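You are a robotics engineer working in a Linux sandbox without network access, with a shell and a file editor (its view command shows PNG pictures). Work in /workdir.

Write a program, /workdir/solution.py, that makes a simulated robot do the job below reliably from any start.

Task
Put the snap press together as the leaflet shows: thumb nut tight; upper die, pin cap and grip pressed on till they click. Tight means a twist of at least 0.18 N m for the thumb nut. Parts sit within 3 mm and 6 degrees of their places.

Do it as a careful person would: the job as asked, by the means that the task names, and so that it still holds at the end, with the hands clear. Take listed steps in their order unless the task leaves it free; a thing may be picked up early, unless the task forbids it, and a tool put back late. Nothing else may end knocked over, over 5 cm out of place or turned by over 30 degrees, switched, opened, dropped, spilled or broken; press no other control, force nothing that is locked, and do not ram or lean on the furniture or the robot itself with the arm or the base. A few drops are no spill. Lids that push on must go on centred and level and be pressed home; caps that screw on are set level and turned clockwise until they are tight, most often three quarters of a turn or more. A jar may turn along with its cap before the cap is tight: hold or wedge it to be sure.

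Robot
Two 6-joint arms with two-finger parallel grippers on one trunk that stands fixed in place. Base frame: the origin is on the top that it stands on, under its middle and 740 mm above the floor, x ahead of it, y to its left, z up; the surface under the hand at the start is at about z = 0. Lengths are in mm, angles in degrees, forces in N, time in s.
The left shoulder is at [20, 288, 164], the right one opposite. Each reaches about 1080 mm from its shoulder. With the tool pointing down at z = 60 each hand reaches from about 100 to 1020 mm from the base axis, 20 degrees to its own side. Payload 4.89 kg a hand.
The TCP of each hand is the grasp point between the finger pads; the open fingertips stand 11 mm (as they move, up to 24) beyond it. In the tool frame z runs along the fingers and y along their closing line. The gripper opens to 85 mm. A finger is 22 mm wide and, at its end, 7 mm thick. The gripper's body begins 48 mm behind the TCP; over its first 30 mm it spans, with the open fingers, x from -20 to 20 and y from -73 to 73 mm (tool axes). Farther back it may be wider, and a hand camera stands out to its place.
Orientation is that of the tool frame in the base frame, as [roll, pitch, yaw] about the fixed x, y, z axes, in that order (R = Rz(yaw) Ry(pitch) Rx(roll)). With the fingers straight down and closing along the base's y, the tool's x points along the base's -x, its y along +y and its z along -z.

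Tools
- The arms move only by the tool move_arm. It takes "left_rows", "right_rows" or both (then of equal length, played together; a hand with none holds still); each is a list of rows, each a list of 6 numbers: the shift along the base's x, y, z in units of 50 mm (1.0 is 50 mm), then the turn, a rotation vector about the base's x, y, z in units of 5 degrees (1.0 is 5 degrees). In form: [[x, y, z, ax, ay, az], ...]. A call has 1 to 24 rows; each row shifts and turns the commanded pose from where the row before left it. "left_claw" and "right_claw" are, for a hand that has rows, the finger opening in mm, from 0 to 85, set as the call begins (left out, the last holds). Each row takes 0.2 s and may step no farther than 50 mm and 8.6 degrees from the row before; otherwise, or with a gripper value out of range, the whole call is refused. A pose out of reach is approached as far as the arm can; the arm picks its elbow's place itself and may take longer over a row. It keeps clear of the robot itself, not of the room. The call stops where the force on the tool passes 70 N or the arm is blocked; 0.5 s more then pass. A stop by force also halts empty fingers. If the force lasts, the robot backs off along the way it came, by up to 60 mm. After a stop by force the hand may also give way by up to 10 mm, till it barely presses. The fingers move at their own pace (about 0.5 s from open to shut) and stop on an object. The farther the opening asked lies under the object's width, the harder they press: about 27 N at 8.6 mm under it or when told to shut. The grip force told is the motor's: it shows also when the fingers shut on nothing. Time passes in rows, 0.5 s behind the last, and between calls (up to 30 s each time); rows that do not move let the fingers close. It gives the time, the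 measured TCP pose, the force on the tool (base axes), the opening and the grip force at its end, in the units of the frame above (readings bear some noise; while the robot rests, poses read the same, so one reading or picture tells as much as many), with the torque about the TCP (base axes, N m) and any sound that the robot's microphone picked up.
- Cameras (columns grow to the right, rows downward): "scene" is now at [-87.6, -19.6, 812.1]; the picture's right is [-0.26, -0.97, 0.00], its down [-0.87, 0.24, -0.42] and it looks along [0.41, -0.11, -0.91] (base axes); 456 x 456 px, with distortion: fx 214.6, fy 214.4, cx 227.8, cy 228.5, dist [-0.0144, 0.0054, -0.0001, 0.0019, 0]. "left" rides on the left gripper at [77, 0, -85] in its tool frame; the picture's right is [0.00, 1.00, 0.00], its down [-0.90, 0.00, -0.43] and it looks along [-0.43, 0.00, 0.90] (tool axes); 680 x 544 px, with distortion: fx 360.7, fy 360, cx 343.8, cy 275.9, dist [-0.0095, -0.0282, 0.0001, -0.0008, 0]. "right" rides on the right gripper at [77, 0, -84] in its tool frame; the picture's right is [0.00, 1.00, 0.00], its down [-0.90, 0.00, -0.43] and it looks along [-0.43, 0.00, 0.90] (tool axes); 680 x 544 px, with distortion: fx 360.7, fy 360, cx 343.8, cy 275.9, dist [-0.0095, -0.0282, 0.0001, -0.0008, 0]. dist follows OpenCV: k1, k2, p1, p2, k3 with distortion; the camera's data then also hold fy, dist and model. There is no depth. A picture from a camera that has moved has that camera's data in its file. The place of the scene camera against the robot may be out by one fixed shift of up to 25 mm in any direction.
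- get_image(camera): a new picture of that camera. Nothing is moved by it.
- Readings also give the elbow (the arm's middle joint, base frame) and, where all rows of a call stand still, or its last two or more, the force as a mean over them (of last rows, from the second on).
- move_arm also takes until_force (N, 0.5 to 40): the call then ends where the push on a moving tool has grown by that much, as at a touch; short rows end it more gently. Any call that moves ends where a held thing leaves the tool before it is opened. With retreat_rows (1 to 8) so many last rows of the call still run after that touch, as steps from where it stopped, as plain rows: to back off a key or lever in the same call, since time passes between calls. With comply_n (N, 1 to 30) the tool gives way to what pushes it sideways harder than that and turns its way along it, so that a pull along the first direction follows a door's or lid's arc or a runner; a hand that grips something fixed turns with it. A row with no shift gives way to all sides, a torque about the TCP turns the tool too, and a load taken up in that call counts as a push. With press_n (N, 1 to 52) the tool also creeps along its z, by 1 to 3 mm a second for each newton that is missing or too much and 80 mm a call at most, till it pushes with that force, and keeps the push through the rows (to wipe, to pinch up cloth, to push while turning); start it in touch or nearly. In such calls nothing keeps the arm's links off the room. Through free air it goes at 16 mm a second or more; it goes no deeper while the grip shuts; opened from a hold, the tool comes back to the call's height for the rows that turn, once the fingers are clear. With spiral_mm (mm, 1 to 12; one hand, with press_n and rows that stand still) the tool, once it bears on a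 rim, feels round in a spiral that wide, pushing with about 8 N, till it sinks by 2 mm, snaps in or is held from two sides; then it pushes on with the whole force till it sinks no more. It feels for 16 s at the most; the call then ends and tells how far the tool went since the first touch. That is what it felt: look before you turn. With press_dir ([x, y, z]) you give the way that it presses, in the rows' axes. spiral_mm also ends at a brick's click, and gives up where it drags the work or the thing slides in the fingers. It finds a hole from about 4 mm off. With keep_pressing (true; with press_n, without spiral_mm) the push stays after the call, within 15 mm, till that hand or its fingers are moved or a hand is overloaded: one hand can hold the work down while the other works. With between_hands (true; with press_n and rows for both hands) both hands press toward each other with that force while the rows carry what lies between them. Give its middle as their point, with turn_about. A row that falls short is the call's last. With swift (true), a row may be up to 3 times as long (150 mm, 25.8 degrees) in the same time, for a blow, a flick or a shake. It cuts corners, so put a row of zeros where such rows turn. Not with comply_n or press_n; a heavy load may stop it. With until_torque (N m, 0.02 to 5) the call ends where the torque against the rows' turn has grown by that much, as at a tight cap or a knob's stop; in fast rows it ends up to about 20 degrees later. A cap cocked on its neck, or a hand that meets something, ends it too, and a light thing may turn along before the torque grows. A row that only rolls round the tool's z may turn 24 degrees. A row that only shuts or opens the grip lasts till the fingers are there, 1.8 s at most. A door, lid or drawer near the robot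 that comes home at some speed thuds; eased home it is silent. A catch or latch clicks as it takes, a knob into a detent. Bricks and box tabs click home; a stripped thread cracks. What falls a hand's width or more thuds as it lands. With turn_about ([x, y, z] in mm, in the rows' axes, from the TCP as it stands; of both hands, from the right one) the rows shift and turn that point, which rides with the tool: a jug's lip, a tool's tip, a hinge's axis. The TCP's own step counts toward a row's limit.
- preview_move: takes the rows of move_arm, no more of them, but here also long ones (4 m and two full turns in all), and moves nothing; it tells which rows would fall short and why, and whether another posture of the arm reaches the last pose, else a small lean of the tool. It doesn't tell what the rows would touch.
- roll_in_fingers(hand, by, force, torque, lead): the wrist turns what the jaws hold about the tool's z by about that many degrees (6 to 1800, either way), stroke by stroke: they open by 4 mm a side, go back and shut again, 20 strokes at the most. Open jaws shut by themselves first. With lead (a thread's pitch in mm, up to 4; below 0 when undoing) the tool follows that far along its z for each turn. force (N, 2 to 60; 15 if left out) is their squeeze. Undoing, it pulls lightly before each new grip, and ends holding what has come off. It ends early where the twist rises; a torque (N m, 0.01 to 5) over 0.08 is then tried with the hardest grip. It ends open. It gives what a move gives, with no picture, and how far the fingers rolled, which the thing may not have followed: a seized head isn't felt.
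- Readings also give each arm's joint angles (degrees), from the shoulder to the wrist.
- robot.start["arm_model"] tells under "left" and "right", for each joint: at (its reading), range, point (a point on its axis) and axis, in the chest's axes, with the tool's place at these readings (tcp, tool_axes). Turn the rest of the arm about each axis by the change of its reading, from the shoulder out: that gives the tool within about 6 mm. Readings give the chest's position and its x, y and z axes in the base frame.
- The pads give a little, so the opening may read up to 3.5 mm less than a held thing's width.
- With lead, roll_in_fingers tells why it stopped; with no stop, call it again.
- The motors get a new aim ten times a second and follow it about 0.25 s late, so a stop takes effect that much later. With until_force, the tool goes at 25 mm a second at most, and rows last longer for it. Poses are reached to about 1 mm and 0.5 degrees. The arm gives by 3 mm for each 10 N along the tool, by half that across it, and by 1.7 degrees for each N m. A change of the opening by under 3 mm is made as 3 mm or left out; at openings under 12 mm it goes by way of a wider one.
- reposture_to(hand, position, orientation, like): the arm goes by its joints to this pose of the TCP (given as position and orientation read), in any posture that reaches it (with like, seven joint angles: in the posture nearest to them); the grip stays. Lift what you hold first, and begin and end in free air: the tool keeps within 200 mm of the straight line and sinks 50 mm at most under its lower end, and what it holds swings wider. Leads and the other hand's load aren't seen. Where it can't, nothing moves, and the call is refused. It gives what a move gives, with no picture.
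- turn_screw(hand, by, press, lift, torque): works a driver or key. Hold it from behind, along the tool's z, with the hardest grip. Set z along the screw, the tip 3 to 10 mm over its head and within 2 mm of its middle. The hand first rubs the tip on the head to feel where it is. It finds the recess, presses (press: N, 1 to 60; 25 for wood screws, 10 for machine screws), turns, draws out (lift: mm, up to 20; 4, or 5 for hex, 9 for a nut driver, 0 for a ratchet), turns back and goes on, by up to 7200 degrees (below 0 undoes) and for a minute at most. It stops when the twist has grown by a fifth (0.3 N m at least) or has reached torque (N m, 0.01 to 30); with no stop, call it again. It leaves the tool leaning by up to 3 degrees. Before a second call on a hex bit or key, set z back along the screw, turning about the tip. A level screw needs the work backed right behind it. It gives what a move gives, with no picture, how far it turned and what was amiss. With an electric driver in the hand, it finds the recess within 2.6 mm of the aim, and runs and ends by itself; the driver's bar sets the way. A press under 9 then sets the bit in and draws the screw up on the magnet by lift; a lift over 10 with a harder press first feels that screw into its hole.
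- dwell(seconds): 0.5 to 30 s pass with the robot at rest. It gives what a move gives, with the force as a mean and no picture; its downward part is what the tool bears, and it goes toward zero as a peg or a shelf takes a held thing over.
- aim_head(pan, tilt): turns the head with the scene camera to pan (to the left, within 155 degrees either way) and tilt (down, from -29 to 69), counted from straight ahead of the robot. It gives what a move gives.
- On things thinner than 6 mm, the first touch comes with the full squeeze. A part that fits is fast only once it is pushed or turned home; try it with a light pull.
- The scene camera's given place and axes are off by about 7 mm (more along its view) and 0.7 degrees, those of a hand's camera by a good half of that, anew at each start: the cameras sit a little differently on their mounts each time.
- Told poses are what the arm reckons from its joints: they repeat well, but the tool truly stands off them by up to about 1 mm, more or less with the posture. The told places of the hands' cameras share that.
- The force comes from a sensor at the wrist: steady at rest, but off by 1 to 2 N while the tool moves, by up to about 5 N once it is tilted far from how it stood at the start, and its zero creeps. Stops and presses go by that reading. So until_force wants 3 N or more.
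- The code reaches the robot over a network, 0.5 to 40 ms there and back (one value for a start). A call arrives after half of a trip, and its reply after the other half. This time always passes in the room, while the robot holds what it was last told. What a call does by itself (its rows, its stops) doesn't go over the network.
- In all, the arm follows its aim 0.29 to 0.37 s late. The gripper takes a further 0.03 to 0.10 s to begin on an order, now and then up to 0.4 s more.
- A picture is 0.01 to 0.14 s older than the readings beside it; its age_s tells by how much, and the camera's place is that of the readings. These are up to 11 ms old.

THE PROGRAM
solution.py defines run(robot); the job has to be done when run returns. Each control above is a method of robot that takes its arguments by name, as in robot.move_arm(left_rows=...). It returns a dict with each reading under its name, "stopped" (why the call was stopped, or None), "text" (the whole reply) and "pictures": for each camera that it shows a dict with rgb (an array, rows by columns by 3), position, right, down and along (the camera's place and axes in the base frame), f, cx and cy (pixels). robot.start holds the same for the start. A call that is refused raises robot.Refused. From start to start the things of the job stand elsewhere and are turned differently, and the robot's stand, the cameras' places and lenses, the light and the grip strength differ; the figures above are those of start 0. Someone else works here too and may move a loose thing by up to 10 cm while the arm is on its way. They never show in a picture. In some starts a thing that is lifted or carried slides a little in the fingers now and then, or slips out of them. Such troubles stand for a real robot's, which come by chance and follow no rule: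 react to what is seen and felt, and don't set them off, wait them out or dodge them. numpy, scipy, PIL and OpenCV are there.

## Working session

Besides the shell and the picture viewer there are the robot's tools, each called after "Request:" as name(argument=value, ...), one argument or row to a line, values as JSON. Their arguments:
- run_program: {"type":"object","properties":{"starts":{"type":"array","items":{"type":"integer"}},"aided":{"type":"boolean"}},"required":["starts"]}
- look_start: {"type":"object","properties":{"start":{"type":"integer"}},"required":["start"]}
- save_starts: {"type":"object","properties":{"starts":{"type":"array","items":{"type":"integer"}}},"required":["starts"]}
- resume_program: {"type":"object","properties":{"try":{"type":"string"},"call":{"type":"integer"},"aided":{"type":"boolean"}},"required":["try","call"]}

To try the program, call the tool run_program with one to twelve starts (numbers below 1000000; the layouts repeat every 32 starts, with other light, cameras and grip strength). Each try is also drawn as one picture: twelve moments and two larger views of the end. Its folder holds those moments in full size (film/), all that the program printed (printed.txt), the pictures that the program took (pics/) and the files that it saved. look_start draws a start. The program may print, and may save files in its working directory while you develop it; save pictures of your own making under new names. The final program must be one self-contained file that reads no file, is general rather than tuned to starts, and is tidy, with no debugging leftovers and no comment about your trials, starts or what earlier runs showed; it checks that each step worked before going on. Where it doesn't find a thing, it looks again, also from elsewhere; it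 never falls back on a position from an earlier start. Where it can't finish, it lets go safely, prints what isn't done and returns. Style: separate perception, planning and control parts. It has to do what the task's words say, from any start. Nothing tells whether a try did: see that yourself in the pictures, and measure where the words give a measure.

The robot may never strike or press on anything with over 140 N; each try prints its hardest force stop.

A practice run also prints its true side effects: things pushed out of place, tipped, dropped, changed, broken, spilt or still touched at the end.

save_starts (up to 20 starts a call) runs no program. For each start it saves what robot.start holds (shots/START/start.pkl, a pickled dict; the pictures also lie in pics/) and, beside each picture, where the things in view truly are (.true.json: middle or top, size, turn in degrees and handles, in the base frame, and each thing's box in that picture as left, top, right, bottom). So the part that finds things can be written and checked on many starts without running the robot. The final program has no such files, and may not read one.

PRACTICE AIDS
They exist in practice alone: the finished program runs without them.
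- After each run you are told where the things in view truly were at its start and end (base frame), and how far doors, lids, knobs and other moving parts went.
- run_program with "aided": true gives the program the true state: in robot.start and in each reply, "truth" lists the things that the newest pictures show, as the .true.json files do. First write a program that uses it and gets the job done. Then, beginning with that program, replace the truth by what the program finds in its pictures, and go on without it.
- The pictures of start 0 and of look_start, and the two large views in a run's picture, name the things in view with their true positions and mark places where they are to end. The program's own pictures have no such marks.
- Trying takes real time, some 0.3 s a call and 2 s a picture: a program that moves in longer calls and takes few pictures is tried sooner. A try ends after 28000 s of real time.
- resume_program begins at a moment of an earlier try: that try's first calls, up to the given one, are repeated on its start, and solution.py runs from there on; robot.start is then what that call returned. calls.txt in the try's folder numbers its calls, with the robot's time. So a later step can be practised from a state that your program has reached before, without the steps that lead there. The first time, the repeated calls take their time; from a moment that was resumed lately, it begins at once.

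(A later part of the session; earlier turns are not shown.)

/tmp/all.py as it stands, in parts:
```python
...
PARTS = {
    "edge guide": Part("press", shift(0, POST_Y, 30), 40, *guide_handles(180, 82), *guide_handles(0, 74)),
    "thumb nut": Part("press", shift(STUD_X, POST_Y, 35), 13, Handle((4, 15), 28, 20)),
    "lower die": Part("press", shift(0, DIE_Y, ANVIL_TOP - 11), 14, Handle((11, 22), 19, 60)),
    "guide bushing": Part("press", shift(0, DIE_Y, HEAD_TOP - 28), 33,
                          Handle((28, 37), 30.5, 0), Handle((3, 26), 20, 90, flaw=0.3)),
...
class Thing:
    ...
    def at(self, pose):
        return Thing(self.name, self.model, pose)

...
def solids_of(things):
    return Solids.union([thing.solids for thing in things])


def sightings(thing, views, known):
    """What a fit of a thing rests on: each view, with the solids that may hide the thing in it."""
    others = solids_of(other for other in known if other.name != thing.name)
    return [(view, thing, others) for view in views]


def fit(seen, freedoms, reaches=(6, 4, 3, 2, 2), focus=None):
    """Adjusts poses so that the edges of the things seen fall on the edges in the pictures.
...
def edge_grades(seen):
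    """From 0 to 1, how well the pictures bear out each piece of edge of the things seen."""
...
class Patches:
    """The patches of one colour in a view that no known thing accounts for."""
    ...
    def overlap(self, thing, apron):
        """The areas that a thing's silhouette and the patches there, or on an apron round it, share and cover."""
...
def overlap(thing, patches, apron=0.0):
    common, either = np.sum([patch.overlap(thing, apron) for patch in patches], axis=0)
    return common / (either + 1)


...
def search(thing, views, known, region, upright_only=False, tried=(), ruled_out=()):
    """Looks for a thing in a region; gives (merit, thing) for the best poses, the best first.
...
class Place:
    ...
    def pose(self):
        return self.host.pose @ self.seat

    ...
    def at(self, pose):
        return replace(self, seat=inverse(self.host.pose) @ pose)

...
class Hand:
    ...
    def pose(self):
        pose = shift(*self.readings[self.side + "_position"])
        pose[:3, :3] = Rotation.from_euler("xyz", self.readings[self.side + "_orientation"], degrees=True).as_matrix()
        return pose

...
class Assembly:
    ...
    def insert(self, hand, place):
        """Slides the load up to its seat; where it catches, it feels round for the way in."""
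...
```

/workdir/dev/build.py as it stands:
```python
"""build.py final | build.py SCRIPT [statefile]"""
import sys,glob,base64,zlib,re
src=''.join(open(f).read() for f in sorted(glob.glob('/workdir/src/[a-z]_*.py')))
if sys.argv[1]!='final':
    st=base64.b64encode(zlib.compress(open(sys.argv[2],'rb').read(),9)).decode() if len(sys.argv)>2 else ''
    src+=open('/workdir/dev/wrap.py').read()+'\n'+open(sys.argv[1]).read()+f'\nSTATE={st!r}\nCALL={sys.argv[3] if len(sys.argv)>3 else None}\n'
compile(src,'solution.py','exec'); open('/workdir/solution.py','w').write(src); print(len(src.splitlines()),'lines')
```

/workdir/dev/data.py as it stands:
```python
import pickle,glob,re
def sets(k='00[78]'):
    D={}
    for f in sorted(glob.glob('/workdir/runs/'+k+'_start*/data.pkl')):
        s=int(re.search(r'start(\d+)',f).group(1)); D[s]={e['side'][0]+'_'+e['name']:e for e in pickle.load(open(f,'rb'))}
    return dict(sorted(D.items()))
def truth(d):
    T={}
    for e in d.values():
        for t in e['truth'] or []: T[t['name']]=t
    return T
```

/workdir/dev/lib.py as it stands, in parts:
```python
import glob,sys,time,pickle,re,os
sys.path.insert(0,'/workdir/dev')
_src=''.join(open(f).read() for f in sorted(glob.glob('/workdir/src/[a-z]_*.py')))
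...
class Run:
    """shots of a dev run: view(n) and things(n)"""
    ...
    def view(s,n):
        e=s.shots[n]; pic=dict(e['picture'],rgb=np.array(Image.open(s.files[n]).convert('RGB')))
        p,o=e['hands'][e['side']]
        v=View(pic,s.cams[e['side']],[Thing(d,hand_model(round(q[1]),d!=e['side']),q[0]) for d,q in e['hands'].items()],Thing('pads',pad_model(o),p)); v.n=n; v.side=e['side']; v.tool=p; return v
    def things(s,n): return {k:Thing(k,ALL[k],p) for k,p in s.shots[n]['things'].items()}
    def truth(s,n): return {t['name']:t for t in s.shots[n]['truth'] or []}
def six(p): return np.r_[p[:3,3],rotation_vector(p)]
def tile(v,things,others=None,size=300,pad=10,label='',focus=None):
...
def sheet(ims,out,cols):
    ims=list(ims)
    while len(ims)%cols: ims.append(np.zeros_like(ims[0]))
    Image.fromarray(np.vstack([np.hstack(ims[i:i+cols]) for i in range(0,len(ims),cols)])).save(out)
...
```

```bash
cd /workdir && grep -v "^#[0-9]* t[0-9]*    \[" runs/053_start288/log.txt | cut -c1-260 | head -40; python3 dev/build.py final; wc -l solution.py; python3 -c "import ast;ast.parse(open('solution.py').read())"; head -40 solution.py
```

```text
#209 t338   search 0.56 edge guide c[ 321.83 -111.07   19.61] ax[-0.13 -0.06  0.99] err[ -2.17   3.93 -21.39] tilt 0 4s
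#209 t338   plan left w29.7 to seat tip r5.9 h62.5 pick h163 t13 camdn fringe 0 30 15s
#215 t369   follow 0.48 d[ 1.36 -1.07  0.77] edge guide c[ 323.19 -112.14   20.38] ax[-0.18 -0.04  0.98] err[ -0.81   2.86 -20.62] tilt 0
#219 t375   follow 0.47 d[-0.12 -1.63  1.25] edge guide c[ 323.07 -113.77   21.64] ax[-0.17 -0.03  0.99] err[ -0.93   1.23 -19.36] tilt 0
#225 t384   picked edge guide opening 29.9 cpu 1s
#225 t384 == state picked edge guide
#250 t422   press [0.57, 0.54, 0.59] [ 329.72 -120.37    0.48    0.     -0.03    0.11] [330.0, -121.0, 98.0]
#250 t422   slid search 2s [ 1.78 -0.09  1.21 -2.02 -6.17 -0.32]  [109, 178, 159] 0.64
#250 t422   gauge 0.64 h-179 t20 camdn views 3 d[-0.32  1.12 -6.95] r[-2.43 -6.33 -0.22] slack [0. 0. 0.] [ 0.61 -0.05 -0.52] [-1.4   0.47 -0.41] edge guide c[ 327.98 -164.3    88.45] ax[0.11 0.04 0.99] err[-1.02 -0.3  -8.55] tilt 6 | host [0. 0. 0.]
#269 t460   press [0.33, 0.57, 0.6] [ 329.75 -119.57    0.75    0.02   -0.03   -0.17] [330.0, -121.0, 98.0]
#269 t460   slid search 0s [-0.56  0.11 -0.92  0.46  0.22  0.31]  [108, 137, 166] 0.62
#269 t460   gauge 0.63 h168 t14 camdn views 3 d[-0.5  -0.39 -0.59] r[0.7  0.23 0.24] slack [0. 0. 0.] [-0.02  1.55 -1.12] [-1.25  0.68 -0.03] edge guide c[ 323.62 -113.28   72.63] ax[-0.   -0.02  1.  ] err[-0.38 -0.28 -7.37] tilt 1 | host [0. 0. 0.]
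#272 t468   slide left 0.10 F[-0.4 -0.4  1.1] off [ 0.41 -0.51  0.1   0.1   0.06 -0.15]
#279 t474   inspect [0.66, 0.58] off [ 0.76  0.37 -0.06] edge guide c[ 325.49 -115.16   33.21] ax[ 0.   -0.01  1.  ] err[-0.51  0.84 -7.79] tilt 0
#279 t474 DONE edge guide
#279 t474 == state edge guide done
#279 t474 MOUNTED 1
#280 t474 VERDICT press [330.0, -121.0, 98.0] -90.0 {'guide': 1.0, 'b nut': 242.5, 'r die': 243.4, 'shing': 369.1, 'pring': 241.9, 'ram': 339.1, 'lever': 281.1, 't pin': 288.2, 'n cap': 379.8, ' grip': 327.0}
#280 t474 Traceback (most recent call last):
  File "solution.py", line 2934, in run
    try: script(JOB,JOB.shop)
         ~~~~~~^^^^^^^^^^^^^^
  File "solution.py", line 2942, in script
    try: job.assemble()
         ~~~~~~~~~~~~^^
  File "solution.py", line 2731, in assemble
    if not attempt(self.step, name, failures[name]):
           ~~~~~~~^^^^^^^^^^^^^^^^^^^^^^^^^^^^^^^^^
  File "solution.py", line 2907, in attempt
    if a[0]==LAST: raise Trouble('enough')
                   ^^^^^^^^^^^^^^^^^^^^^^^
<run_path>.Trouble: enough

#280 t474 end
2760 lines
2760 solution.py
"""Puts the snap press together as its leaflet shows.

Lengths are in mm, angles in degrees, forces in N.  A pose is a 4 x 4 matrix.
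The file has five parts: geometry and models, perception, planning, control,
and the job itself.
"""
import collections
import copy
import functools
import itertools
import math
from dataclasses import dataclass, field, replace

import cv2
import numpy as np
from scipy.spatial.transform import Rotation


class Trouble(Exception):
    """A step went wrong in a way that another attempt may put right."""


# =============================================================================
# Geometry and models
# =============================================================================

SAME = np.eye(4)
UP = np.array([0.0, 0.0, 1.0])


def shift(x, y, z):
    pose = np.eye(4)
    pose[:3, 3] = x, y, z
    return pose


def turn(x, y, z):
    """The pose that turns by this rotation vector."""
    pose = np.eye(4)
    pose[:3, :3] = cv2.Rodrigues(np.radians(np.array([x, y, z], float)))[0]
```

```bash
cd /workdir && cat src/d_planning.py
```

```text
# =============================================================================
# Planning
# =============================================================================

TRAVEL_GAP = 14.0
FREE_GAP = 22.0
LEAST_GAP, AMPLE_GAP = 1.2, 3.0
LIFT = 32.0
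PICK_PLAY, RELEASE_PLAY = 11, 8
JOINT_LEVERS = np.array([800, 900, 700, 400, 320, 130]) * math.pi / 180
EASY_JOINTS = np.array([20, 0, 100, 100, 90, 0])
LIMP = 12.0
BETWEEN_FINGERS = np.array([(0, y, z, 10) for y in (-24, 0, 24) for z in (-25, -5, 14)], float)
DICE = np.random.default_rng(0)


def arm_solids(side, pose, opening):
    """An arm with its hand as an obstacle for the other one."""
    links = arm_chain(side, arm_joints(side, pose, LIMP))[1]
    rods = [Rod(a - unit(b - a) * radius * 0.8, b + unit(b - a) * radius * 0.8, radius).solid for a, b, radius in links]
    return Solids.union(rods).moved(SAME, -12) + hand_model(round(opening)).solids.moved(pose, -3)


def pad_balls(opening):
    """The faces of the finger pads."""
    tip = fingertip(opening)
    return np.vstack([Box((-11, 11), (y, y), (tip - 37.5, tip), grid=4.5).balls for y in (-opening / 2, opening / 2)])


@functools.lru_cache(maxsize=None)
def hand_balls(opening, play=0):
    """The skin of the hand, with a margin that grows with the distance from the fingertips.

    With play, it takes in the fingers both at the opening and so much wider.
    """
    balls = np.vstack([hand_model(opening + play).balls, pad_balls(opening) if play else Shape.balls])
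    balls[:, 3] += np.clip(-balls[:, 2] / 20, 0, 4)
    return balls


class Space:
    """The room that one arm has among a set of obstacles."""

    def __init__(self, side, obstacles, opening, play=0, load=Shape.balls):
        """load holds the balls, in the tool frame, of a part that is carried."""
        self.side, self.obstacles = side, obstacles
        self.balls = np.vstack([hand_balls(round(opening), play), load])

    def hand_gap(self, pose, cap=30.0):
        return self.obstacles.clearance(placed(pose, self.balls), cap)

    def arm_gap(self, joints, cap=30.0):
        """The gap of the links; it also shrinks as the arm folds up so far that the robot would refuse."""
        pose, links = arm_chain(self.side, joints)
        chains = [rod_balls(*link) for link in links]
        gap = self.obstacles.clearance(np.vstack(chains[1:] + [chains[0][3:]]), cap)
        hand = placed(pose, np.array([(0, 0, -120, 45), (0, 0, -60, 70), (0, 0, 0, 50), (80, 0, -100, 28)]))
        for moving, fixed, least in ((hand, chains[0], 25), (np.vstack(chains[4:]), chains[0], 14),
                                     (hand, chains[2], 8)):
            apart = np.linalg.norm(moving[:, None, :3] - fixed[None, :, :3], axis=2) - moving[:, 3:] - fixed[:, 3]
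            gap = min(gap, TRAVEL_GAP + 3 * (apart.min() - least))
        return gap

    def gap(self, joints, cap=30.0):
        return min(self.hand_gap(arm_chain(self.side, joints)[0], cap), self.arm_gap(joints, cap))

    def admits_arm(self, pose):
        joints = arm_joints(self.side, pose)
        return joints is not None and self.arm_gap(joints, TRAVEL_GAP + 1) > TRAVEL_GAP

    def admits(self, pose):
        """Whether the tool at this pose is in reach and in free air."""
        return self.admits_arm(pose) and self.hand_gap(pose) > TRAVEL_GAP

    def eased(self, pose):
        """This space, with all that the hand seems to be sunk into at a pose shrunk till it hardly is."""
        balls, space = placed(pose, self.balls), copy.copy(self)
        gaps = (self.obstacles.distances(balls[:, :3]) - balls[:, 3]).min(1)
        space.obstacles = self.obstacles.moved(SAME, np.maximum(-2 - gaps, 0))
        return space

    def way_out(self, pose, is_open=lambda end: True, wanted=FREE_GAP):
        """The pose in free air to which the roomiest straight and open way leads from this one, or None."""
        gap = self.hand_gap(pose)
        if gap >= wanted:
            return pose
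        back = -pose[:3, 2]
        level = unit(back * (1, 1, 0))
        best, least_cost = None, math.inf
        for way in map(unit, (back, UP, back + UP, level, level + back, (0, -1, 0), (0, 1, 0), (-1, 0, 0), (1, 0, 0),
                              (0, -2, 1))):
            cost = 0.0
            for gone in range(5, 160, 5):
                there = shift(*gone * way) @ pose
                room = self.hand_gap(there)
                cost += 1 / max(room, 0.5) ** 2
                if room < np.clip(gap, -2, 2) - 0.5 - (FREE_GAP - wanted) / 7 or cost >= 0.9 * least_cost:
                    break
                if room >= wanted:
                    if self.admits_arm(there) and is_open(there):
                        best, least_cost = there, cost
                    break
        return self.way_out(pose, is_open, wanted - 7) if best is None and wanted > TRAVEL_GAP else best

    def _is_free(self, a, b):
        """Whether a straight move of the joints keeps its distance, as far as its ends allow."""
        length, gap_a, gap_b = np.linalg.norm((b - a) * JOINT_LEVERS) + 1e-6, self.gap(a), self.gap(b)
        gone = 0.0
        while gone < length:
            need = min(TRAVEL_GAP, gap_a - 1 + 0.05 * gone, gap_b - 1 + 0.05 * (length - gone))
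            gap = self.gap(a + (b - a) * gone / length, 70)
            if gap < need:
                return False
            gone += max(5.0, gap - need / 2)
        return True

    def _leads_on(self, a, b):
        """Whether the arm can go straight on to a posture that is in free air, or at least roomier."""
        return self.gap(b) > min(TRAVEL_GAP + 2, self.gap(a) + 1) and self._is_free(a, b)

    def _stand_offs(self, joints):
        """Paths that lead from a posture by lifting or drawing back the tool."""
        pose = arm_chain(self.side, joints)[0]
        postures = (arm_joints(self.side, shift(0, 0, up) @ pose @ shift(0, 0, -back), 4) for up, back in
                    ((50, 0), (0, 50), (60, 50), (0, 110), (130, 0), (120, 80), (220, 0), (220, 60)))
        return [[joints]] + [[joints, posture] for posture in postures
                             if posture is not None and self._leads_on(joints, posture)]

    def _joined(self, heads, tails):
        """Grows two sets of paths at random till they meet; gives the whole path, or None."""
        def nearest(paths, posture):
            return min(paths, key=lambda path: np.linalg.norm((path[-1] - posture) * JOINT_LEVERS))

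        for _ in range(700):
            own, others = sorted((heads, tails), key=lambda paths: len(paths) * DICE.random())
            a, b = (paths[DICE.integers(len(paths))][-1] for paths in (own, others))
            aim = np.clip(a + (b - a) * DICE.random() ** 2 + DICE.normal(0, 160, 6) / JOINT_LEVERS, *JOINT_RANGE.T)
            path = nearest(own, aim)
            via = path[-1] + (aim - path[-1]) * DICE.choice((0.15, 0.4, 1))
            if self._leads_on(path[-1], via):
                own.append(path + [via])
                if self._is_free(via, nearest(others, via)[-1]):
                    return nearest(heads, via) + nearest(tails, via)[::-1]
        return None

    def _shortened(self, path):
        if len(path) < 2:
            return path
        skip = next(k for k in range(len(path) - 1, 0, -1) if k == 1 or self._is_free(path[0], path[k]))
        return path[:1] + self._shortened(path[skip:])

    def routes(self, start, goal):
        """Yields a few lists of postures that lead clear of everything from one tool pose to another."""
        first, last = arm_joints(self.side, start, LIMP), arm_joints(self.side, goal, 4)
        if first is None or last is None or self.gap(last) < AMPLE_GAP:
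            return
        if self._is_free(first, last):
            yield [first, last]
        heads, tails = self._stand_offs(first), self._stand_offs(last)
        pairs = sorted(itertools.product(heads, tails),
                       key=lambda pair: np.abs(np.diff(pair[0] + pair[1][::-1], axis=0)).max(1).sum())
        yield from itertools.islice((head + tail[::-1] for head, tail in pairs if self._is_free(head[-1], tail[-1])), 2)
        if path := self._joined(heads, tails):
            yield self._shortened(path)


def strain(side, pose):
    """How far from an easy posture the arm is at a tool pose; infinite if it is out of reach."""
    joints = arm_joints(side, pose)
    if joints is None:
        return math.inf
    spare = np.abs(JOINT_RANGE - joints[:, None]).min()
    return float((((joints - EASY_JOINTS) / (150, 150, 150, 130, 80, 250)) ** 2).sum() + ramp(spare, 20, 0))


def viewpoint(target, distance, heading, tilt, roll=180):
    """The tool pose from which the hand's camera sees a target well clear of the fingers."""
    return (shift(*target) @ leaning(heading, tilt, roll) @ shift(0, 0, -distance)
            @ turn(0, 15, 0) @ shift(*-CAMERA_PLACE))


def viewpoints(side, start, thing, blockers, eyes, distances, tilts):
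    """Tool poses for a look at a thing, the best first.

    A good one shows much of it, from another side than the eyes that have seen
    it already, and is near the pose at which the tool starts.
    """
    now = arm_joints(side, start, LIMP)
    rated = []
    for distance, tilt, heading, roll in itertools.product(distances, tilts, range(0, 360, 15), (180, 0)):
        pose = viewpoint(thing.centre, distance, heading, tilt, roll)
        joints = arm_joints(side, pose)
        if joints is None:
            continue
        eye = carry(pose, CAMERA_PLACE)
        points = carry(thing.pose, thing.model.outline(carry(inverse(thing.pose), eye))[:, :3])
        shown = 1 - blockers.in_line(thing.centre, eye, thing.model.radius).hide(points, eye).mean()
        novelty = min([math.sin(math.radians(angle_between(eye - thing.centre, other - thing.centre)))
                       for other in eyes], default=1)
        worth = shown * min(novelty, 0.9) * distances[0] / distance
        rated.append((worth - 0.0012 * np.abs(joints - now).max() - 0.03 * strain(side, pose), pose))
    return [pose for _, pose in by_score(rated, len(rated))]


def grasps_on(model, handle):
    """The ways to take a part by one handle, as (quality, tool pose in the handle's frame)."""
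    tip, hand = fingertip(handle.width), hand_model(round(handle.width + 4))
    first, last = handle.span
    line = np.outer(np.arange(first + 0.25, last, 0.5), UP)
    skin, centre = placed(inverse(handle.frame), model.balls), carry(inverse(handle.frame), model.centre)
    heights = spread(first - 3, last + 6, max(min(2.5, model.radius / 8), (last - first) / 6))
    slants, found = [slant for slant in range(0, 151, 5) if slant % 10 == 0 or abs(slant - handle.slant) == 5], {}
    for slant, height, depth in itertools.product(slants, heights, (-3.5, -2, 0, 1.5, 3, 5.5, 8, 11, 15)):
        grasp = shift(0, 0, height) @ leaning(0, slant) @ shift(0, 0, depth + handle.depth - tip)
        across, _, along = carry(inverse(grasp), line).T
        insets = np.minimum(10 - np.abs(across), tip - 1 - handle.depth - along)
        on_pad = (insets > 0) & (along > tip - 30 + handle.depth)
        length = 0.5 * on_pad.sum()
        if (length >= 4 and hand.solids.clearance(placed(inverse(grasp), skin), 1) > 0
                and model.solids.clearance(placed(handle.frame @ grasp @ shift(0, 0, 2), hand.balls), 1) > 0):
            leverage = 0 if model.is_round else abs(line[on_pad, 2].mean() - centre[2])
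            flaws = (handle.flaw + abs(slant - handle.slant) / 120 + 0.01 * abs(across[on_pad].mean())
                     + 0.004 * depth + 0.012 * leverage)
            quality = min(length / min(last - first, 18), 1) + 0.6 * min(insets[on_pad].max() / 7, 1) - flaws
            found[slant, round(grasp[0, 3]), round(grasp[2, 3])] = quality, grasp
    return found.values()


@dataclass(frozen=True, eq=False)
class Grasp:
    """A way to hold a part: poses are the tool's on the part, one for each turn that a round part allows."""
    quality: float
    handle: Handle
    poses: np.ndarray

    def hold(self, name):
        """The handle and the pose in the tool frame that the part will have once the fingers are shut."""
        handle = self.handle.once_shut()
        return handle, as_gripped(MODELS[name], handle, inverse(self.poses[0]))


@functools.lru_cache(maxsize=1)
def grasps(name):
    """The ways to hold a part, the best first."""
    model, found = MODELS[name], []
    for handle in PARTS[name].handles:
        for (quality, hold), roll in itertools.product(grasps_on(model, handle), (SAME, turn(0, 0, 180))):
            poses = handle.frame @ spins(name) @ hold @ roll
            found += [Grasp(quality, handle, alike) for alike in ([poses] if model.is_round else poses[:, None])]
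    return sorted(found, key=lambda grasp: -grasp.quality)


@functools.lru_cache(maxsize=None)
def spins(name):
    """The turns about its handle that make no difference to the fingers."""
    return np.array([turn(0, 0, angle) for angle in range(0, 360, 10 if MODELS[name].is_round else 180)])


def best_stance(space, choices, passes):
    """Of some tool poses, the roomiest and easiest one as (score, index), or None.

    passes are the shifts of that pose through which the tool has to get as well.
    """
    hopeful = np.flatnonzero(choices[:, 2, 3] - TOOL_LENGTH * choices[:, 2, 2] > 60)
    for balls, reach in ((space.balls[space.balls[:, 2] > 15][::2], 40), (space.balls[::9], 200)):
        if not len(hopeful):
            return None
        points = balls[:, :3] @ choices[hopeful, :3, :3].transpose(0, 2, 1) + choices[hopeful, None, :3, 3]
        close = space.obstacles.near(choices[:, :3, 3].mean(0), reach + np.ptp(choices[:, :3, 3], axis=0).max() / 2)
        gaps = close.distances(points.reshape(-1, 3)).min(0, initial=99).reshape(-1, len(balls)) - balls[:, 3]
        hopeful = hopeful[gaps.min(1) >= LEAST_GAP]
    best = None
    for effort, index in sorted((0.15 * strain(space.side, choices[index]), index) for index in hopeful):
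        if effort == math.inf or (best is not None and best[0] >= 1 - effort):
            break
        stops = [way @ choices[index] for way in (SAME, *passes)]
        gaps = list(itertools.takewhile(lambda gap: gap >= LEAST_GAP,
                                        (space.hand_gap(stop, AMPLE_GAP) for stop in stops)))
        if len(gaps) < len(stops):
            continue
        score = 0.5 + 0.25 * (min(gaps) + np.mean(gaps)) / AMPLE_GAP - effort
        if (best is None or score > best[0]) and all(map(space.admits_arm, (stops[0], stops[-1]))):
            score -= 0.15 * (1 - space.arm_gap(arm_joints(space.side, stops[0]), 50) / 50)
            best = max(best or (score, index), (score, index))
    return best


def as_gripped(model, handle, held):
    """The pose of a part in the tool frame, once the pads have squared and centred it."""
    frame = held @ handle.frame
    middle = carry(frame, (0, 0, np.clip(carry(inverse(frame), (0, 0, 17))[2], *handle.span)))
    across = frame[:3, 1] * np.sign(frame[1, 1])
    if model.is_round:
        across = unit(np.array([0, 1, 0]) - frame[1, 2] * frame[:3, 2])
    squared = turn(*unit(cross(across, (0, 1, 0))) * angle_between(across, (0, 1, 0)))
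    return shift(middle[0], 0, middle[2]) @ squared @ shift(*-middle) @ held


@dataclass(frozen=True)
class Place:
    """Where a part is to go.

    seat is its pose on the host, and entry leads from there, in the host's
    axes, to where the part is still clear of the host.  helpers tells, for
    each hand that may bring the part, what room the other one needs there.
    """
    host: Thing
    seat: np.ndarray
    entry: np.ndarray
    helpers: dict = field(default_factory=lambda: {side: Solids() for side in SIDES})

    @property
    def pose(self):
        return self.host.pose @ self.seat

    @property
    def poised(self):
        return self.host.pose @ shift(*self.entry) @ self.seat

    @property
    def way(self):
        """The direction in which the part goes in."""
        return -unit(self.host.pose[:3, :3] @ self.entry)

    def at(self, pose):
        return replace(self, seat=inverse(self.host.pose) @ pose)

    def way_back(self, thing):
        """The shift that frees a part: back along its way in if it has got part of that way, else upward."""
        back = (self.poised - thing.pose)[:3, 3]
        on_way = np.linalg.norm(cross(back, self.way)) < 2.5 and 0 < -back @ self.way < np.linalg.norm(self.entry) + 3
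        return self.way * (back @ self.way) if on_way else LIFT * UP


def plan_seat(name, side, handle, held, place, obstacles):
    """Of the turns that a part may have at its place, the best as it is held: (score, place), or None."""
    if side not in place.helpers:
        return None
    seats = place.pose @ (spins(name) if MODELS[name].is_round else SAME[None])
    way_in = [shift(*share * place.host.pose[:3, :3] @ place.entry) for share in (0.5, 1)]
    space = Space(side, obstacles + place.helpers[side], handle.width, RELEASE_PLAY)
    stance = best_stance(space, seats @ inverse(held), way_in)
    return stance and (stance[0], place.at(seats[stance[1]]))


def takings(name, side, pose, obstacles, fringe=Solids()):
    """A function that gives the best stance for taking a part at this pose with a grasp.

    The fringe is what else lies by the part: the pads should keep away from it, so as not to pinch it too.
    """
    spaces = {handle: Space(side, obstacles, handle.width, PICK_PLAY) for handle in PARTS[name].handles}
    pads = {handle: pad_balls(handle.width + PICK_PLAY) for handle in spaces}

    @functools.cache
    def taking(grasp):
        stance = best_stance(spaces[grasp.handle], pose @ grasp.poses, [shift(0, 0, LIFT)])
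        if stance is None:
            return None
        room = fringe.clearance(placed(pose @ grasp.poses[stance[1]], pads[grasp.handle]), 12)
        return stance[0] - 0.12 * (12 - room), stance[1]

    return taking


def settings(name, side, place, obstacles):
    """A function that gives the best stance for setting a part at this place with a grasp."""
    return functools.cache(lambda grasp: plan_seat(name, side, *grasp.hold(name), place, obstacles))


def best_grasp(name, first, second, is_fit):
    """The grasp that is best for two such functions and passes a last test, or None."""
    best, best_score = None, -math.inf
    for grasp in grasps(name):
        if grasp.quality + 1.75 < best_score:
            break
        if first(grasp) and grasp.quality + first(grasp)[0] + 0.9 > best_score and second(grasp):
            score = grasp.quality + first(grasp)[0] + second(grasp)[0]
            if score > best_score and is_fit(grasp):
                best, best_score = grasp, score
    return best


@dataclass(frozen=True)
class Stopover(Place):
    """A place to lay a part down at; rest is its pose when it has been let go and lies flat."""
    rest: np.ndarray = None


def stopovers(thing, press, boards, obstacles):
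    """Yields places on the boards, then on the bench, where there is room to lay a part down.

    The edge guide may also be let go leaning, with room for the lower finger, so that it tips flat.
    """
    def lying(lean):
        part = thing.at(turn(0, 90, 0) if thing.model.is_round else turn(*lean * thing.model.length_axis))
        return shift(*-part.centre[:2], (7 if lean else 1.5) - part.balls[:, 2].min()) @ part.pose

    areas = [(board, (-70, 70), ys, BOARD_TOP) for board in boards for ys in ((0, 60), (-60, 0))]
    areas += [(press, (-100, 120), (150 * side, 480 * side), 0) for side in (1, -1)]
    areas.sort(key=lambda area: np.linalg.norm(carry(area[0].pose, (0, np.mean(area[2]), 0)) - thing.centre))
    for host, xs, ys, level in sorted(areas, key=lambda area: area[0] is press):
        tall = obstacles.above(level + 2)
        spots = np.array(list(itertools.product(spread(*xs, 10), spread(*ys, 10), [level])))
        room = np.minimum(tall.distances(carry(host.pose, spots)).min(0), thing.model.radius + 40)
        spot = spots[(room - 0.02 * np.linalg.norm(carry(host.pose, spots) - thing.centre, axis=1)).argmax()]
        for yaw in (90, 45, 135, 270, 315, 225, 0, 180):
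            frame = shift(*spot) @ turn(0, 0, yaw)
            rest = host.pose @ frame @ lying(0)
            if tall.clearance(thing.at(rest).balls) > 8:
                for lean in (0,) if thing.model.is_round else (0, 55, -55):
                    yield Stopover(host, frame @ lying(lean), 8 * UP, rest=rest)


def landed(thing, obstacles):
    """The pose of a thing when it has come straight down on what is under it."""
    pose = thing.pose
    while (gap := obstacles.clearance(thing.at(pose).balls)) > 5:
        pose = shift(0, 0, -gap) @ pose
    return pose


def rested(thing, obstacles):
    """The pose of a thing when it is set exactly on what it is close above."""
    gap = obstacles.clearance(thing.balls)
    return shift(0, 0, -gap) @ thing.pose if abs(gap) < 2 else thing.pose


def plan_move(thing, fringe, place, spots, obstacles):
    """The side, handle, tool pose on the part and goal for the next move of a part, or None.

    obstacles holds what is in the way of each arm, the better placed one first.
    The goal is the place asked for or, if no grasp serves both for taking and
    for setting the part, one of the spots from which one does.
    """
    name, ground = thing.name, obstacles["left"]
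    take = {side: takings(name, side, rested(thing, ground), solids, fringe) for side, solids in obstacles.items()}
    mount = {side: settings(name, side, place, solids) for side, solids in obstacles.items()}

    def move(side, grasp, goal):
        return side, grasp.handle, grasp.poses[take[side](grasp)[1]], goal

    def gets_at(side, grasp):
        space = Space(side, obstacles[side], grasp.handle.width + PICK_PLAY)
        return space.way_out(thing.pose @ grasp.poses[take[side](grasp)[1]]) is not None

    @functools.cache
    def gets_there(side, grasp):
        handle, held = grasp.hold(name)
        space = Space(side, obstacles[side], handle.width, load=placed(held, thing.model.balls))
        before = space.way_out(mount[side](grasp)[1].poised @ inverse(held))
        return before is not None and space.admits(before)

    def leads_on(spot, side):
        retake = takings(name, side, rested(thing.at(spot.rest), ground), obstacles[side])
        return any(mount[side](grasp) and retake(grasp) and gets_there(side, grasp) for grasp in grasps(name))

    for side in obstacles:
        grasp = best_grasp(name, mount[side], take[side], lambda each: gets_there(side, each) and gets_at(side, each))
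        if grasp:
            return move(side, grasp, place)
    for spot, side in itertools.product(spots, obstacles):
        grasp = best_grasp(name, take[side], settings(name, side, spot, obstacles[side]),
                           functools.partial(gets_at, side))
        if grasp and any(leads_on(spot, other) for other in obstacles):
            return move(side, grasp, spot)
    return None


BRACE_LEAD = 7.0


def braces(side, point, push, obstacles):
    """Yields tool poses just short of where the shut fingertips push on a point, the best first."""
    space, tips = Space(side, obstacles, 0), np.array([(x, y, fingertip(0)) for x in (-8, 8) for y in (-5, 5)])
    rated = []
    for slant, heading, roll in itertools.product((0, 20, 35, 50, 65), range(0, 360, 30), (0, 90, 180, 270)):
        pose = pointing(-push) @ leaning(heading, slant, roll)
        depths = carry(pose, tips) @ push
        foremost = carry(pose, tips[depths > depths.max() - 0.5].mean(0))
        pose = shift(*point - foremost - BRACE_LEAD * push) @ pose
        rated.append((-slant / 150 - 0.15 * strain(side, pose), pose))
    for _, pose in by_score(rated, len(rated)):
        if space.admits_arm(pose) and space.hand_gap(pose) > 4 and space.admits(pose @ shift(0, 0, -25)):
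            yield pose


STROKE_STEP = 7


def plan_stroke(side, seat, obstacles):
    """The tool poses of the longest clockwise stroke that a hand can make with the thumb nut."""
    space = Space(side, obstacles, KNURL.width, RELEASE_PLAY)
    best = []
    for slant, roll in itertools.product((25, 35), (0, 180)):
        hold = shift(0, 0, 9 + slant / 8) @ leaning(0, slant, roll) @ shift(0, 0, 5 - fingertip(KNURL.width))
        poses = [seat @ turn(0, 0, -angle) @ hold for angle in range(-119, 120, STROKE_STEP)]
        for free, stroke in itertools.groupby(poses, lambda pose: space.hand_gap(pose, 4) > 2.5
                                              and space.admits_arm(pose)):
            best = max(best, list(stroke) if free else [], key=len)
    return best
```

```bash
cd /workdir && cat src/e_control.py; sed -n 40,378p src/a_geometry.py
```

```text
# =============================================================================
# Control
# =============================================================================

def fits_a_row(a, b):
    return np.linalg.norm((b - a)[:3, 3]) < 46 and np.linalg.norm(rotation_vector(b @ inverse(a))) < 8.4


def rows_through(poses):
    return np.round([[*(b - a)[:3, 3] / 50, *rotation_vector(b @ inverse(a)) / 5]
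                     for a, b in zip(poses, poses[1:])], 5).tolist()


def drive(ways, claws=None, **options):
    """Runs hands through their poses, a row for each; tells whether a touch that was asked for ended it."""
    leader = next(iter(ways))
    for first in range(0, len(ways[leader]), 24):
        parts = {hand: poses[first:first + 24] for hand, poses in ways.items()}
        call = {hand.side + "_rows": rows_through([hand.aim] + part) for hand, part in parts.items()}
        call.update({hand.side + "_claw": float(np.clip(claw, 0, FULL_OPENING))
                     for hand, claw in (claws or {}).items() if claw is not None})
        reply = leader.robot.move_arm(**call, **options)
        leader.readings.update(reply)
        stop = reply["stopped"]
        for hand, part in parts.items():
            hand.aim = part[-1]
            hand.clicks += any(sound in str(reply.get("heard")) for sound in ("click", "snap"))
            short = f"{hand.side} hand out of reach" in reply["text"]
            if short and not stop and hand.strays(3):
                stop = "fell short of its aim"
            if short or stop or "press_n" in options:
                hand.aim = hand.pose
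        if stop and "left the tool" in stop:
            raise Trouble("the part has slipped out of the fingers")
        if stop and "asked" not in stop and "spiral_mm" not in options:
            raise Trouble(f"the {leader.side} arm {stop}")
        if stop:
            return True
    return False


class Hand:
    """One arm with its gripper and camera.

    aim is the pose that the arm is being told to keep; in contact it lies
    beyond the measured pose by as much as the arm gives.  load is the thing in
    the fingers, handle where they hold it, and held its pose in the tool frame.
    """

    def __init__(self, robot, side, readings):
        self.robot, self.side, self.readings = robot, side, readings
        self.camera = Camera()
        self.aim = self.pose
        self.load, self.handle, self.held = None, None, SAME
        self.clicks = 0

    @property
    def pose(self):
        pose = shift(*self.readings[self.side + "_position"])
        pose[:3, :3] = Rotation.from_euler("xyz", self.readings[self.side + "_orientation"], degrees=True).as_matrix()
        return pose

    @property
    def opening(self):
        return float(np.clip(self.readings[self.side + "_opening"], 0, FULL_OPENING + 1))

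    @property
    def force(self):
        return np.array(self.readings[self.side + "_contact_force"], float)

    @property
    def twist(self):
        """The torque on the tool about the vertical, in N m."""
        return self.readings[self.side + "_wrist_torque"][2]

    @property
    def holds(self):
        """Whether the fingers are as far apart as their load is wide."""
        return abs(self.opening - self.handle.width) < 3.5

    def carrying(self, pose):
        """The tool pose that puts the load at this pose."""
        return pose @ inverse(self.held)

    def picture(self):
        self.rest(1)
        return self.robot.get_image(camera=self.side)["pictures"][self.side]

    def play(self, poses, claw=None, **options):
        return drive({self: poses}, {self: claw}, **options)

    def line(self, goal, step=25.0, **options):
        """Moves straight to a pose, by so many mm a row."""
        count = max(np.linalg.norm(goal[:3, 3] - self.aim[:3, 3]) / step,
                    np.linalg.norm(rotation_vector(goal @ inverse(self.aim))) / min(7, 2 * step), 0.5)
        return self.play([between(self.aim, goal, share) for share in spread(0, 1, 1 / count)[1:]], **options)

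    def feel(self, goal, force=8):
        """Moves slowly to a pose; tells whether it met something on the way."""
        behind = self.force @ unit((goal - self.aim)[:3, 3])
        return self.line(goal, 5, until_force=force + float(np.clip(behind - 3, 0, 25)))

    def creep(self, goal):
        """Moves slowly to a pose, on a way that should be free."""
        if self.feel(goal):
            raise Trouble(f"the {self.side} hand touched something on its way")

    def relax(self):
        """Gives way to whatever the hand is pushing or pulling on."""
        for _ in range(4):
            self.aim = self.pose
            self.rest(3)
            if np.linalg.norm(self.force) < 10:
                return
            self.line(shift(*5 * unit(self.force)) @ self.pose, 3)

    def rest(self, rows=2, claw=None):
        """Stands still, so that the fingers finish moving and the force is a mean."""
        self.play([self.aim] * rows, claw)

    def strays(self, by):
        """Whether the measured pose is off the aim by more than so many mm or degrees."""
        error = inverse(self.aim) @ self.pose
        return max(np.linalg.norm(error[:3, 3]), np.linalg.norm(rotation_vector(error))) > by

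    def settle(self, goal):
        """In free air: brings the measured pose to a goal.

        The arm doesn't follow very small steps, so it comes anew from a little way off.
        """
        for _ in range(3):
            if np.allclose(self.aim, goal) and not self.strays(0.5):
                break
            if self.strays(0.5):
                self.aim = between(self.aim, self.pose, 1 if self.strays(1.2) else 0.6)
            self.play([between(self.aim, goal, 0.5) @ shift(0, 0, -1.5), goal @ shift(0, 0, -1.5), goal, goal])

    def grip(self):
        """Shuts the fingers and waits till they have stopped."""
        self.rest(1, claw=0)
        for _ in range(3):
            if self.readings[self.side + "_grip_force"] > 15:
                break
            self.rest(2)

    def would_follow(self, poses):
        """Whether the robot would take the hand through these poses; it keeps its arms clear of itself."""
        rows = rows_through([self.aim] + poses[::-math.ceil(len(poses) / 24)][::-1])
        return "fall short" not in self.robot.preview_move(**{self.side + "_rows": rows})["text"]

    def reaches(self, goal):
        return self.would_follow([between(self.aim, goal, share / 8) for share in range(1, 9)])

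    def follow(self, postures):
        """Travels through postures that were planned from where the arm stands; tells whether the robot would."""
        if self.strays(1.2):
            self.aim = self.pose
        poses = [self.aim]
        for a, b in zip(postures, postures[1:]):
            for count in range(1, 200) if np.any(a != b) else ():
                leg = [arm_chain(self.side, a + (b - a) * step / count)[0] for step in range(1, count + 1)]
                if all(map(fits_a_row, poses[-1:] + leg, leg)):
                    poses += leg + leg[-1:]
                    break
        poses = poses[1:-1] or poses
        if not self.would_follow(poses):
            return False
        self.play(poses)
        return True
    pose[:3, :3] = cv2.Rodrigues(np.radians(np.array([x, y, z], float)))[0]
    return pose


def inverse(pose):
    return np.linalg.inv(pose)


def carry(pose, points):
    return np.asarray(points, float) @ pose[:3, :3].T + pose[:3, 3]


def placed(pose, balls):
    return np.hstack([carry(pose, balls[:, :3]), balls[:, 3:]])


def cross(a, b):
    return np.array([a[1] * b[2] - a[2] * b[1], a[2] * b[0] - a[0] * b[2], a[0] * b[1] - a[1] * b[0]])


def unit(vector):
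    vector = np.asarray(vector, float)
    return vector / (np.linalg.norm(vector, axis=-1, keepdims=True) + 1e-12)


def rotation_vector(pose):
    return Rotation.from_matrix(pose[:3, :3]).as_rotvec(degrees=True)


def angle_between(a, b):
    return math.degrees(math.acos(np.clip(unit(a) @ unit(b), -1, 1)))


def pointing(axis):
    """The least turn that takes z to this direction."""
    hinge = cross(UP, unit(axis))
    hinge = unit(hinge) if np.linalg.norm(hinge) > 1e-9 else np.array([1.0, 0, 0])
    return turn(*hinge * angle_between(UP, axis))


def leaning(heading, tilt, roll=0):
    """A tool orientation: z points down, tilted towards the heading.

    With no roll the camera is on the upper side of the hand.
    """
    return turn(0, 0, heading) @ turn(0, -tilt, 0) @ turn(180, 0, 0) @ turn(0, 0, roll)


def between(a, b, share):
    """The pose at this share of the straight way from a to b."""
    pose = turn(*share * rotation_vector(b @ inverse(a))) @ a
    pose[:3, 3] = a[:3, 3] + share * (b[:3, 3] - a[:3, 3])
    return pose


def spread(low, high, step):
    """Evenly spaced values from low to high, no more than a step apart."""
    return np.linspace(low, high, max(1, math.ceil(abs(high - low) / step - 1e-9)) + 1)


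class Solids:
    """A set of boxes and cylinders that answers distance and sight queries.

    A row holds a frame (9 + 3 numbers), half sizes (3), whether it is round,
    and a margin that is added to distances from it.
    """

    def __init__(self, rows=()):
        self.rows = np.array(rows, float).reshape(-1, 17)
        self.axes = self.rows[:, :9].reshape(-1, 3, 3)
        self.centres = self.rows[:, 9:12]
        self.halves = self.rows[:, 12:15]
        self.round = self.rows[:, 15] > 0
        self.margins = self.rows[:, 16]

    @classmethod
    def one(cls, frame, halves, is_round):
        return cls([[*frame[:3, :3].ravel(), *frame[:3, 3], *halves, is_round, 0]])

    @classmethod
    def union(cls, sets):
        return cls(np.vstack([np.zeros((0, 17))] + [s.rows for s in sets]))

    def __add__(self, other):
        return Solids.union([self, other])

    def moved(self, pose, margin=0.0):
        rows = self.rows.copy()
        rows[:, :9] = (pose[:3, :3] @ self.axes).reshape(-1, 9)
        rows[:, 9:12] = carry(pose, self.centres)
        rows[:, 16] += margin
        return Solids(rows)

    def grown(self, by):
        rows = self.rows.copy()
        rows[:, 12:15] += by
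        return Solids(rows)

    def near(self, point, reach):
        return Solids(self.rows[self.distances(np.array([point]))[:, 0] < reach])

    def without(self, balls, reach):
        """The solids that don't come within reach of these balls."""
        return Solids(self.rows[self.distances(balls[:, :3]).min(1) > reach])

    def above(self, height):
        return Solids(self.rows[self.centres[:, 2] + (np.abs(self.axes[:, 2]) * self.halves).sum(1) > height])

    def in_line(self, point, eye, reach):
        """The solids that may stand between the eye and what lies within reach of a point."""
        way = point - eye
        shares = np.clip((self.centres - eye) @ way / (way @ way), 0, 1)
        aside = np.linalg.norm(self.centres - eye - shares[:, None] * way, axis=1)
        return Solids(self.rows[aside < reach + np.linalg.norm(self.halves, axis=1)])

    def local(self, points):
        """The x, y and z of every point in every solid's frame."""
        axes = self.axes.transpose(2, 0, 1)
        return axes @ points.T - (axes * self.centres).sum(2, keepdims=True)

    def distances(self, points):
        """Signed distance of every point from every solid."""
        x, y, z = np.abs(self.local(points))
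        x[self.round], y[self.round] = np.sqrt(x[self.round] ** 2 + y[self.round] ** 2), -1e6
        x, y, z = (values - half[:, None] for values, half in zip((x, y, z), self.halves.T))
        outside = np.sqrt(np.maximum(x, 0) ** 2 + np.maximum(y, 0) ** 2 + np.maximum(z, 0) ** 2)
        return outside + np.minimum(np.maximum(np.maximum(x, y), z), 0) + self.margins[:, None]

    def clearance(self, balls, cap=60.0):
        """Least gap to these balls (x, y, z, radius), told up to a cap."""
        middle = balls[:, :3].mean(0)
        reach = (np.linalg.norm(balls[:, :3] - middle, axis=1) + balls[:, 3]).max()
        close = self.near(middle, reach + cap)
        return (close.distances(balls[:, :3]) - balls[:, 3]).min(initial=cap)

    def hide(self, points, eye):
        """Which points lie behind a solid as seen from the eye."""
        start = self.local(points)
        ray = self.local(np.array([eye])) - start
        ray[np.abs(ray) < 1e-9] = 1e-9
        halves = self.halves.T[..., None] - 0.15
        first, second = (-halves - start) / ray, (halves - start) / ray
        enter, leave = np.minimum(first, second), np.maximum(first, second)
        flat, slope = start[:2, self.round], ray[:2, self.round]
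        a, b = (slope ** 2).sum(0), (slope * flat).sum(0)
        root = np.sqrt(np.maximum(b * b - a * ((flat ** 2).sum(0) - halves[0, self.round] ** 2), 0))
        enter[0, self.round], leave[0, self.round] = (-b - root) / a, (-b + root) / a
        enter, leave = enter.max(0), leave.min(0)
        return ((leave > np.maximum(enter, 0)) & (enter < 1)).any(0)


class Shape:
    """A piece of a model: its solid, its edges and balls that cover its skin."""

    solid = Solids()
    edges = np.zeros((0, 6))
    balls = np.zeros((0, 4))

    def contour(self, eye):
        """Points and tangents of the edges that depend on the viewpoint."""
        return np.zeros((0, 6))


def line_edges(a, b, step):
    a, b = np.asarray(a, float), np.asarray(b, float)
    count = max(2, round(np.linalg.norm(b - a) / step))
    shares = (np.arange(count)[:, None] + 0.5) / count
    return np.hstack([a + (b - a) * shares, np.tile(unit(b - a), (count, 1))])


def circle_edges(centre, axis, radius, step):
    across, along = pointing(axis)[:3, :2].T
    angles = np.linspace(0, 2 * np.pi, max(10, round(2 * np.pi * radius / step)), endpoint=False)[:, None]
    return np.hstack([np.asarray(centre) + radius * (across * np.cos(angles) + along * np.sin(angles)),
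                      along * np.cos(angles) - across * np.sin(angles)])


class Line(Shape):
    def __init__(self, a, b, step=3):
        self.edges = line_edges(a, b, step)


class Ring(Shape):
    def __init__(self, centre, radius, axis=UP, step=2.5):
        self.edges = circle_edges(centre, axis, radius, step)


class Box(Shape):
    """A box; step is the spacing of its edge samples (None: no edges to be seen).

    joined names the faces, such as '-z', along which it merges with a neighbour.
    """

    def __init__(self, xs, ys, zs, step=None, joined=(), frame=SAME, grid=8):
        self.spans = np.sort(np.array([xs, ys, zs], float))
        self.frame, self.grid = frame, grid
        self.solid = Solids.one(frame @ shift(*self.spans.mean(1)), np.ptp(self.spans, axis=1) / 2, False)
        lines = []
        for along, sides in itertools.product(range(3), itertools.product((0, 1), repeat=2)):
            across = [axis for axis in range(3) if axis != along]
            if step and not any("-+"[side] + "xyz"[axis] in joined for axis, side in zip(across, sides)):
                ends = np.empty((2, 3))
                ends[:, along] = self.spans[along]
                ends[:, across] = self.spans[across, sides]
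                lines.append(line_edges(*carry(frame, ends), step))
        self.edges = np.vstack([Shape.edges] + lines)

    def balls(self):
        points = np.array(list(itertools.product(*(spread(*span, self.grid) for span in self.spans))))
        on_skin = (np.isclose(points, self.spans[:, 0]) | np.isclose(points, self.spans[:, 1])).any(1)
        return np.pad(carry(self.frame, points[on_skin]), ((0, 0), (0, 1)))

    @property
    def corners(self):
        return carry(self.frame, list(itertools.product(*self.spans)))


class Rod(Shape):
    """A cylinder, or a cone if two radii are given; rims tells which ends show an edge."""

    def __init__(self, a, b, radius, step=None, rims="ab"):
        self.a, self.b = np.asarray(a, float), np.asarray(b, float)
        self.radii = np.broadcast_to(np.asarray(radius, float), 2)
        self.step, self.axis, self.length = step, unit(self.b - self.a), np.linalg.norm(self.b - self.a)
        self.solid = Solids.one(shift(*(self.a + self.b) / 2) @ pointing(self.axis),
                                (self.radii.min(), self.radii.min(), self.length / 2), True)
        if step:
            self.edges = np.vstack([Shape.edges] + [
                circle_edges(end, self.axis, r, step)
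                for key, end, r in zip("ab", (self.a, self.b), self.radii) if key in rims])

    def hoops(self, shares, step):
        return np.vstack([circle_edges(self.a + share * (self.b - self.a), self.axis,
                                       np.interp(share, (0, 1), self.radii), step)[:, :3] for share in shares])

    def balls(self):
        return np.pad(self.hoops(spread(0, 1, 12 / self.length), 8), ((0, 0), (0, 1)))

    def corners(self):
        return self.hoops((0, 1), 4)

    def contour(self, eye):
        height = (eye - self.a) @ self.axis
        outward = eye - self.a - height * self.axis
        radius = self.radii[0] + (self.radii[1] - self.radii[0]) * height / self.length
        cosine = radius / (np.linalg.norm(outward) + 1e-9)
        if not self.step or abs(cosine) >= 1:
            return super().contour(eye)
        outward = unit(outward)
        sideways = cross(self.axis, outward) * math.sqrt(1 - cosine ** 2)
        return np.vstack([line_edges(self.a + side * self.radii[0], self.b + side * self.radii[1], self.step)
                          for side in (outward * cosine + sideways, outward * cosine - sideways)])


def rod_balls(a, b, radius):
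    shares = spread(0, 1, radius / np.linalg.norm(b - a))[:, None]
    return np.hstack([a + (b - a) * shares, np.full_like(shares, radius)])


class Link(Rod):
    """A rod with round ends, as the links of the robot have."""

    def balls(self):
        return rod_balls(self.a, self.b, self.radii[0])


class Model:
    """The shape of one rigid thing in its own frame.

    The shapes are of the colour named, the trim is of any other, and mirrors
    may or may not show it.  twins are the turns about its centre after which
    its silhouette is much the same.
    """

    def __init__(self, *shapes, colour="grey", trim=(), mirrors=(), twins=()):
        self.coloured, self.shapes, self.colour = (*mirrors, *shapes), (*mirrors, *shapes, *trim), colour
        self.mirrors = [shape.corners for shape in mirrors]
        self.twins = [SAME] + [turn(*vector) for vector in twins]
        self.solids = Solids.union([shape.solid for shape in self.shapes])
        self.edges = np.vstack([shape.edges for shape in self.shapes])

    def balls(self):
        return np.vstack([shape.balls for shape in self.shapes])

    def hulls(self):
        return [shape.corners for shape in self.coloured if len(shape.solid.rows)]

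    def all_hulls(self):
        return [shape.corners for shape in self.shapes if len(shape.solid.rows)]

    def hulls_like(self, colour):
        """The pieces that may be mistaken for a thing of this colour."""
        if colour in ("brass", "red") and self.colour not in (colour, "paper"):
            return []
        return self.all_hulls[len(self.hulls):] if (colour, self.colour) == ("grey", "green") else self.all_hulls

    def centre(self):
        corners = np.vstack(self.hulls[len(self.mirrors):] or [self.edges[:, :3]])
        return (corners.min(0) + corners.max(0)) / 2

    def girth(self):
        """The middle one of its three extents."""
        return np.median(np.ptp(np.vstack(self.hulls), axis=0))

    def length_axis(self):
        return np.eye(3)[np.ptp(np.vstack(self.hulls), axis=0).argmax()]

    def is_round(self):
        return not any(isinstance(shape, Box) for shape in self.shapes)

    def radius(self):
        return np.linalg.norm(np.vstack([self.edges[:, :3], *self.hulls]) - self.centre, axis=1).max()

    def outline(self, eye):
        """Points and tangents of the edges that the thing itself does not hide."""
        edges = np.vstack([self.edges] + [shape.contour(eye) for shape in self.shapes])
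        return edges[~self.solids.hide(edges[:, :3], eye)]


def upright(x, y, zs, radius, step=None, rims="ab"):
    return Rod((x, y, zs[0]), (x, y, zs[1]), radius, step, rims)


def section(zs, radius, rims="ab", step=2.0):
    """A stretch of a turned part, whose axis is z."""
    return upright(0, 0, zs, radius, step, rims)
```

```bash
cd /workdir && cat > /tmp/t131.py <<'E'
import sys; sys.path.insert(0,'/workdir/dev')
from lib import *
R=Run('053_start288'); print(sorted(R.shots))
ns=[n for n in sorted(R.shots) if n<=209]
V=[R.view(n) for n in ns]; T=R.things(ns[-1]); print(R.truth(ns[-1]).get('edge guide'))
known=[t for k,t in T.items() if k!='edge guide']
g=T['edge guide']; print(g.centre,six(g.pose))
region=[(m-r,m+r) for m,r in zip(g.centre,(20,20,12))]
res=search(g,V,known,region,tried=[g.pose])
ims=[]
for m,t in res[:8]:
    gr=edge_grades(sightings(t,V,known)); print(round(m,2),t.centre,t.pose[:3,2],len(gr),np.mean(gr).round(2))
seat=g.at(T['press'].pose@PARTS['edge guide'].seat); fit(sightings(seat,V,known),[(seat,(10,10,10,20,20,20))],(8,5,4,3,2))
gr=edge_grades(sightings(seat,V,known)); print('seat',seat.centre,len(gr),np.mean(gr), overlap(seat,[Patches(v,'grey',known) for v in V],25))
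for t in (res[0][1],seat):
    ims+=[tile(v,[t],solids_of(known),size=500) for v in V]
sheet(ims,'/tmp/o.png',len(V))
E
OMP_NUM_THREADS=1 python3 /tmp/t131.py
```

```text
[204, 209, 215, 219, 232, 236, 245, 250, 256, 259, 264, 269, 277, 279]
{'name': 'edge guide', 'centre': [324.0, -115.0, 41.0], 'size': [30.0, 164.0, 21.0], 'yaw': -90.0, 'tilt': 0, 'foot_top_z': [30.0, 51.0]}
[ 326.34 -112.61   34.25] [ 331.46 -112.62   31.85    0.28   -0.32   -0.19]
0.56 [ 321.83 -111.07   19.61] [-0.13 -0.06  0.99] 198 0.47
0.49 [ 321.79 -111.31   21.3 ] [-0.12 -0.08  0.99] 213 0.39
0.45 [ 320.01 -112.83   26.34] [ 0.03  0.08 -1.  ] 199 0.35
0.45 [ 320.07 -113.89   28.97] [-0.02  0.11 -0.99] 212 0.45
0.42 [ 323.43 -112.05   23.52] [-0.13 -0.04  0.99] 235 0.52
0.42 [ 307.87 -113.85   38.71] [ 0.03  0.65 -0.76] 248 0.25
0.41 [ 326.73 -114.62   32.81] [ 0.06  0.4  -0.91] 266 0.46
0.38 [ 323.32 -114.23   30.46] [ 0.04  0.15 -0.99] 241 0.5
seat [ 324.29 -112.54   35.78] 263 0.43245032 0.64511555
```

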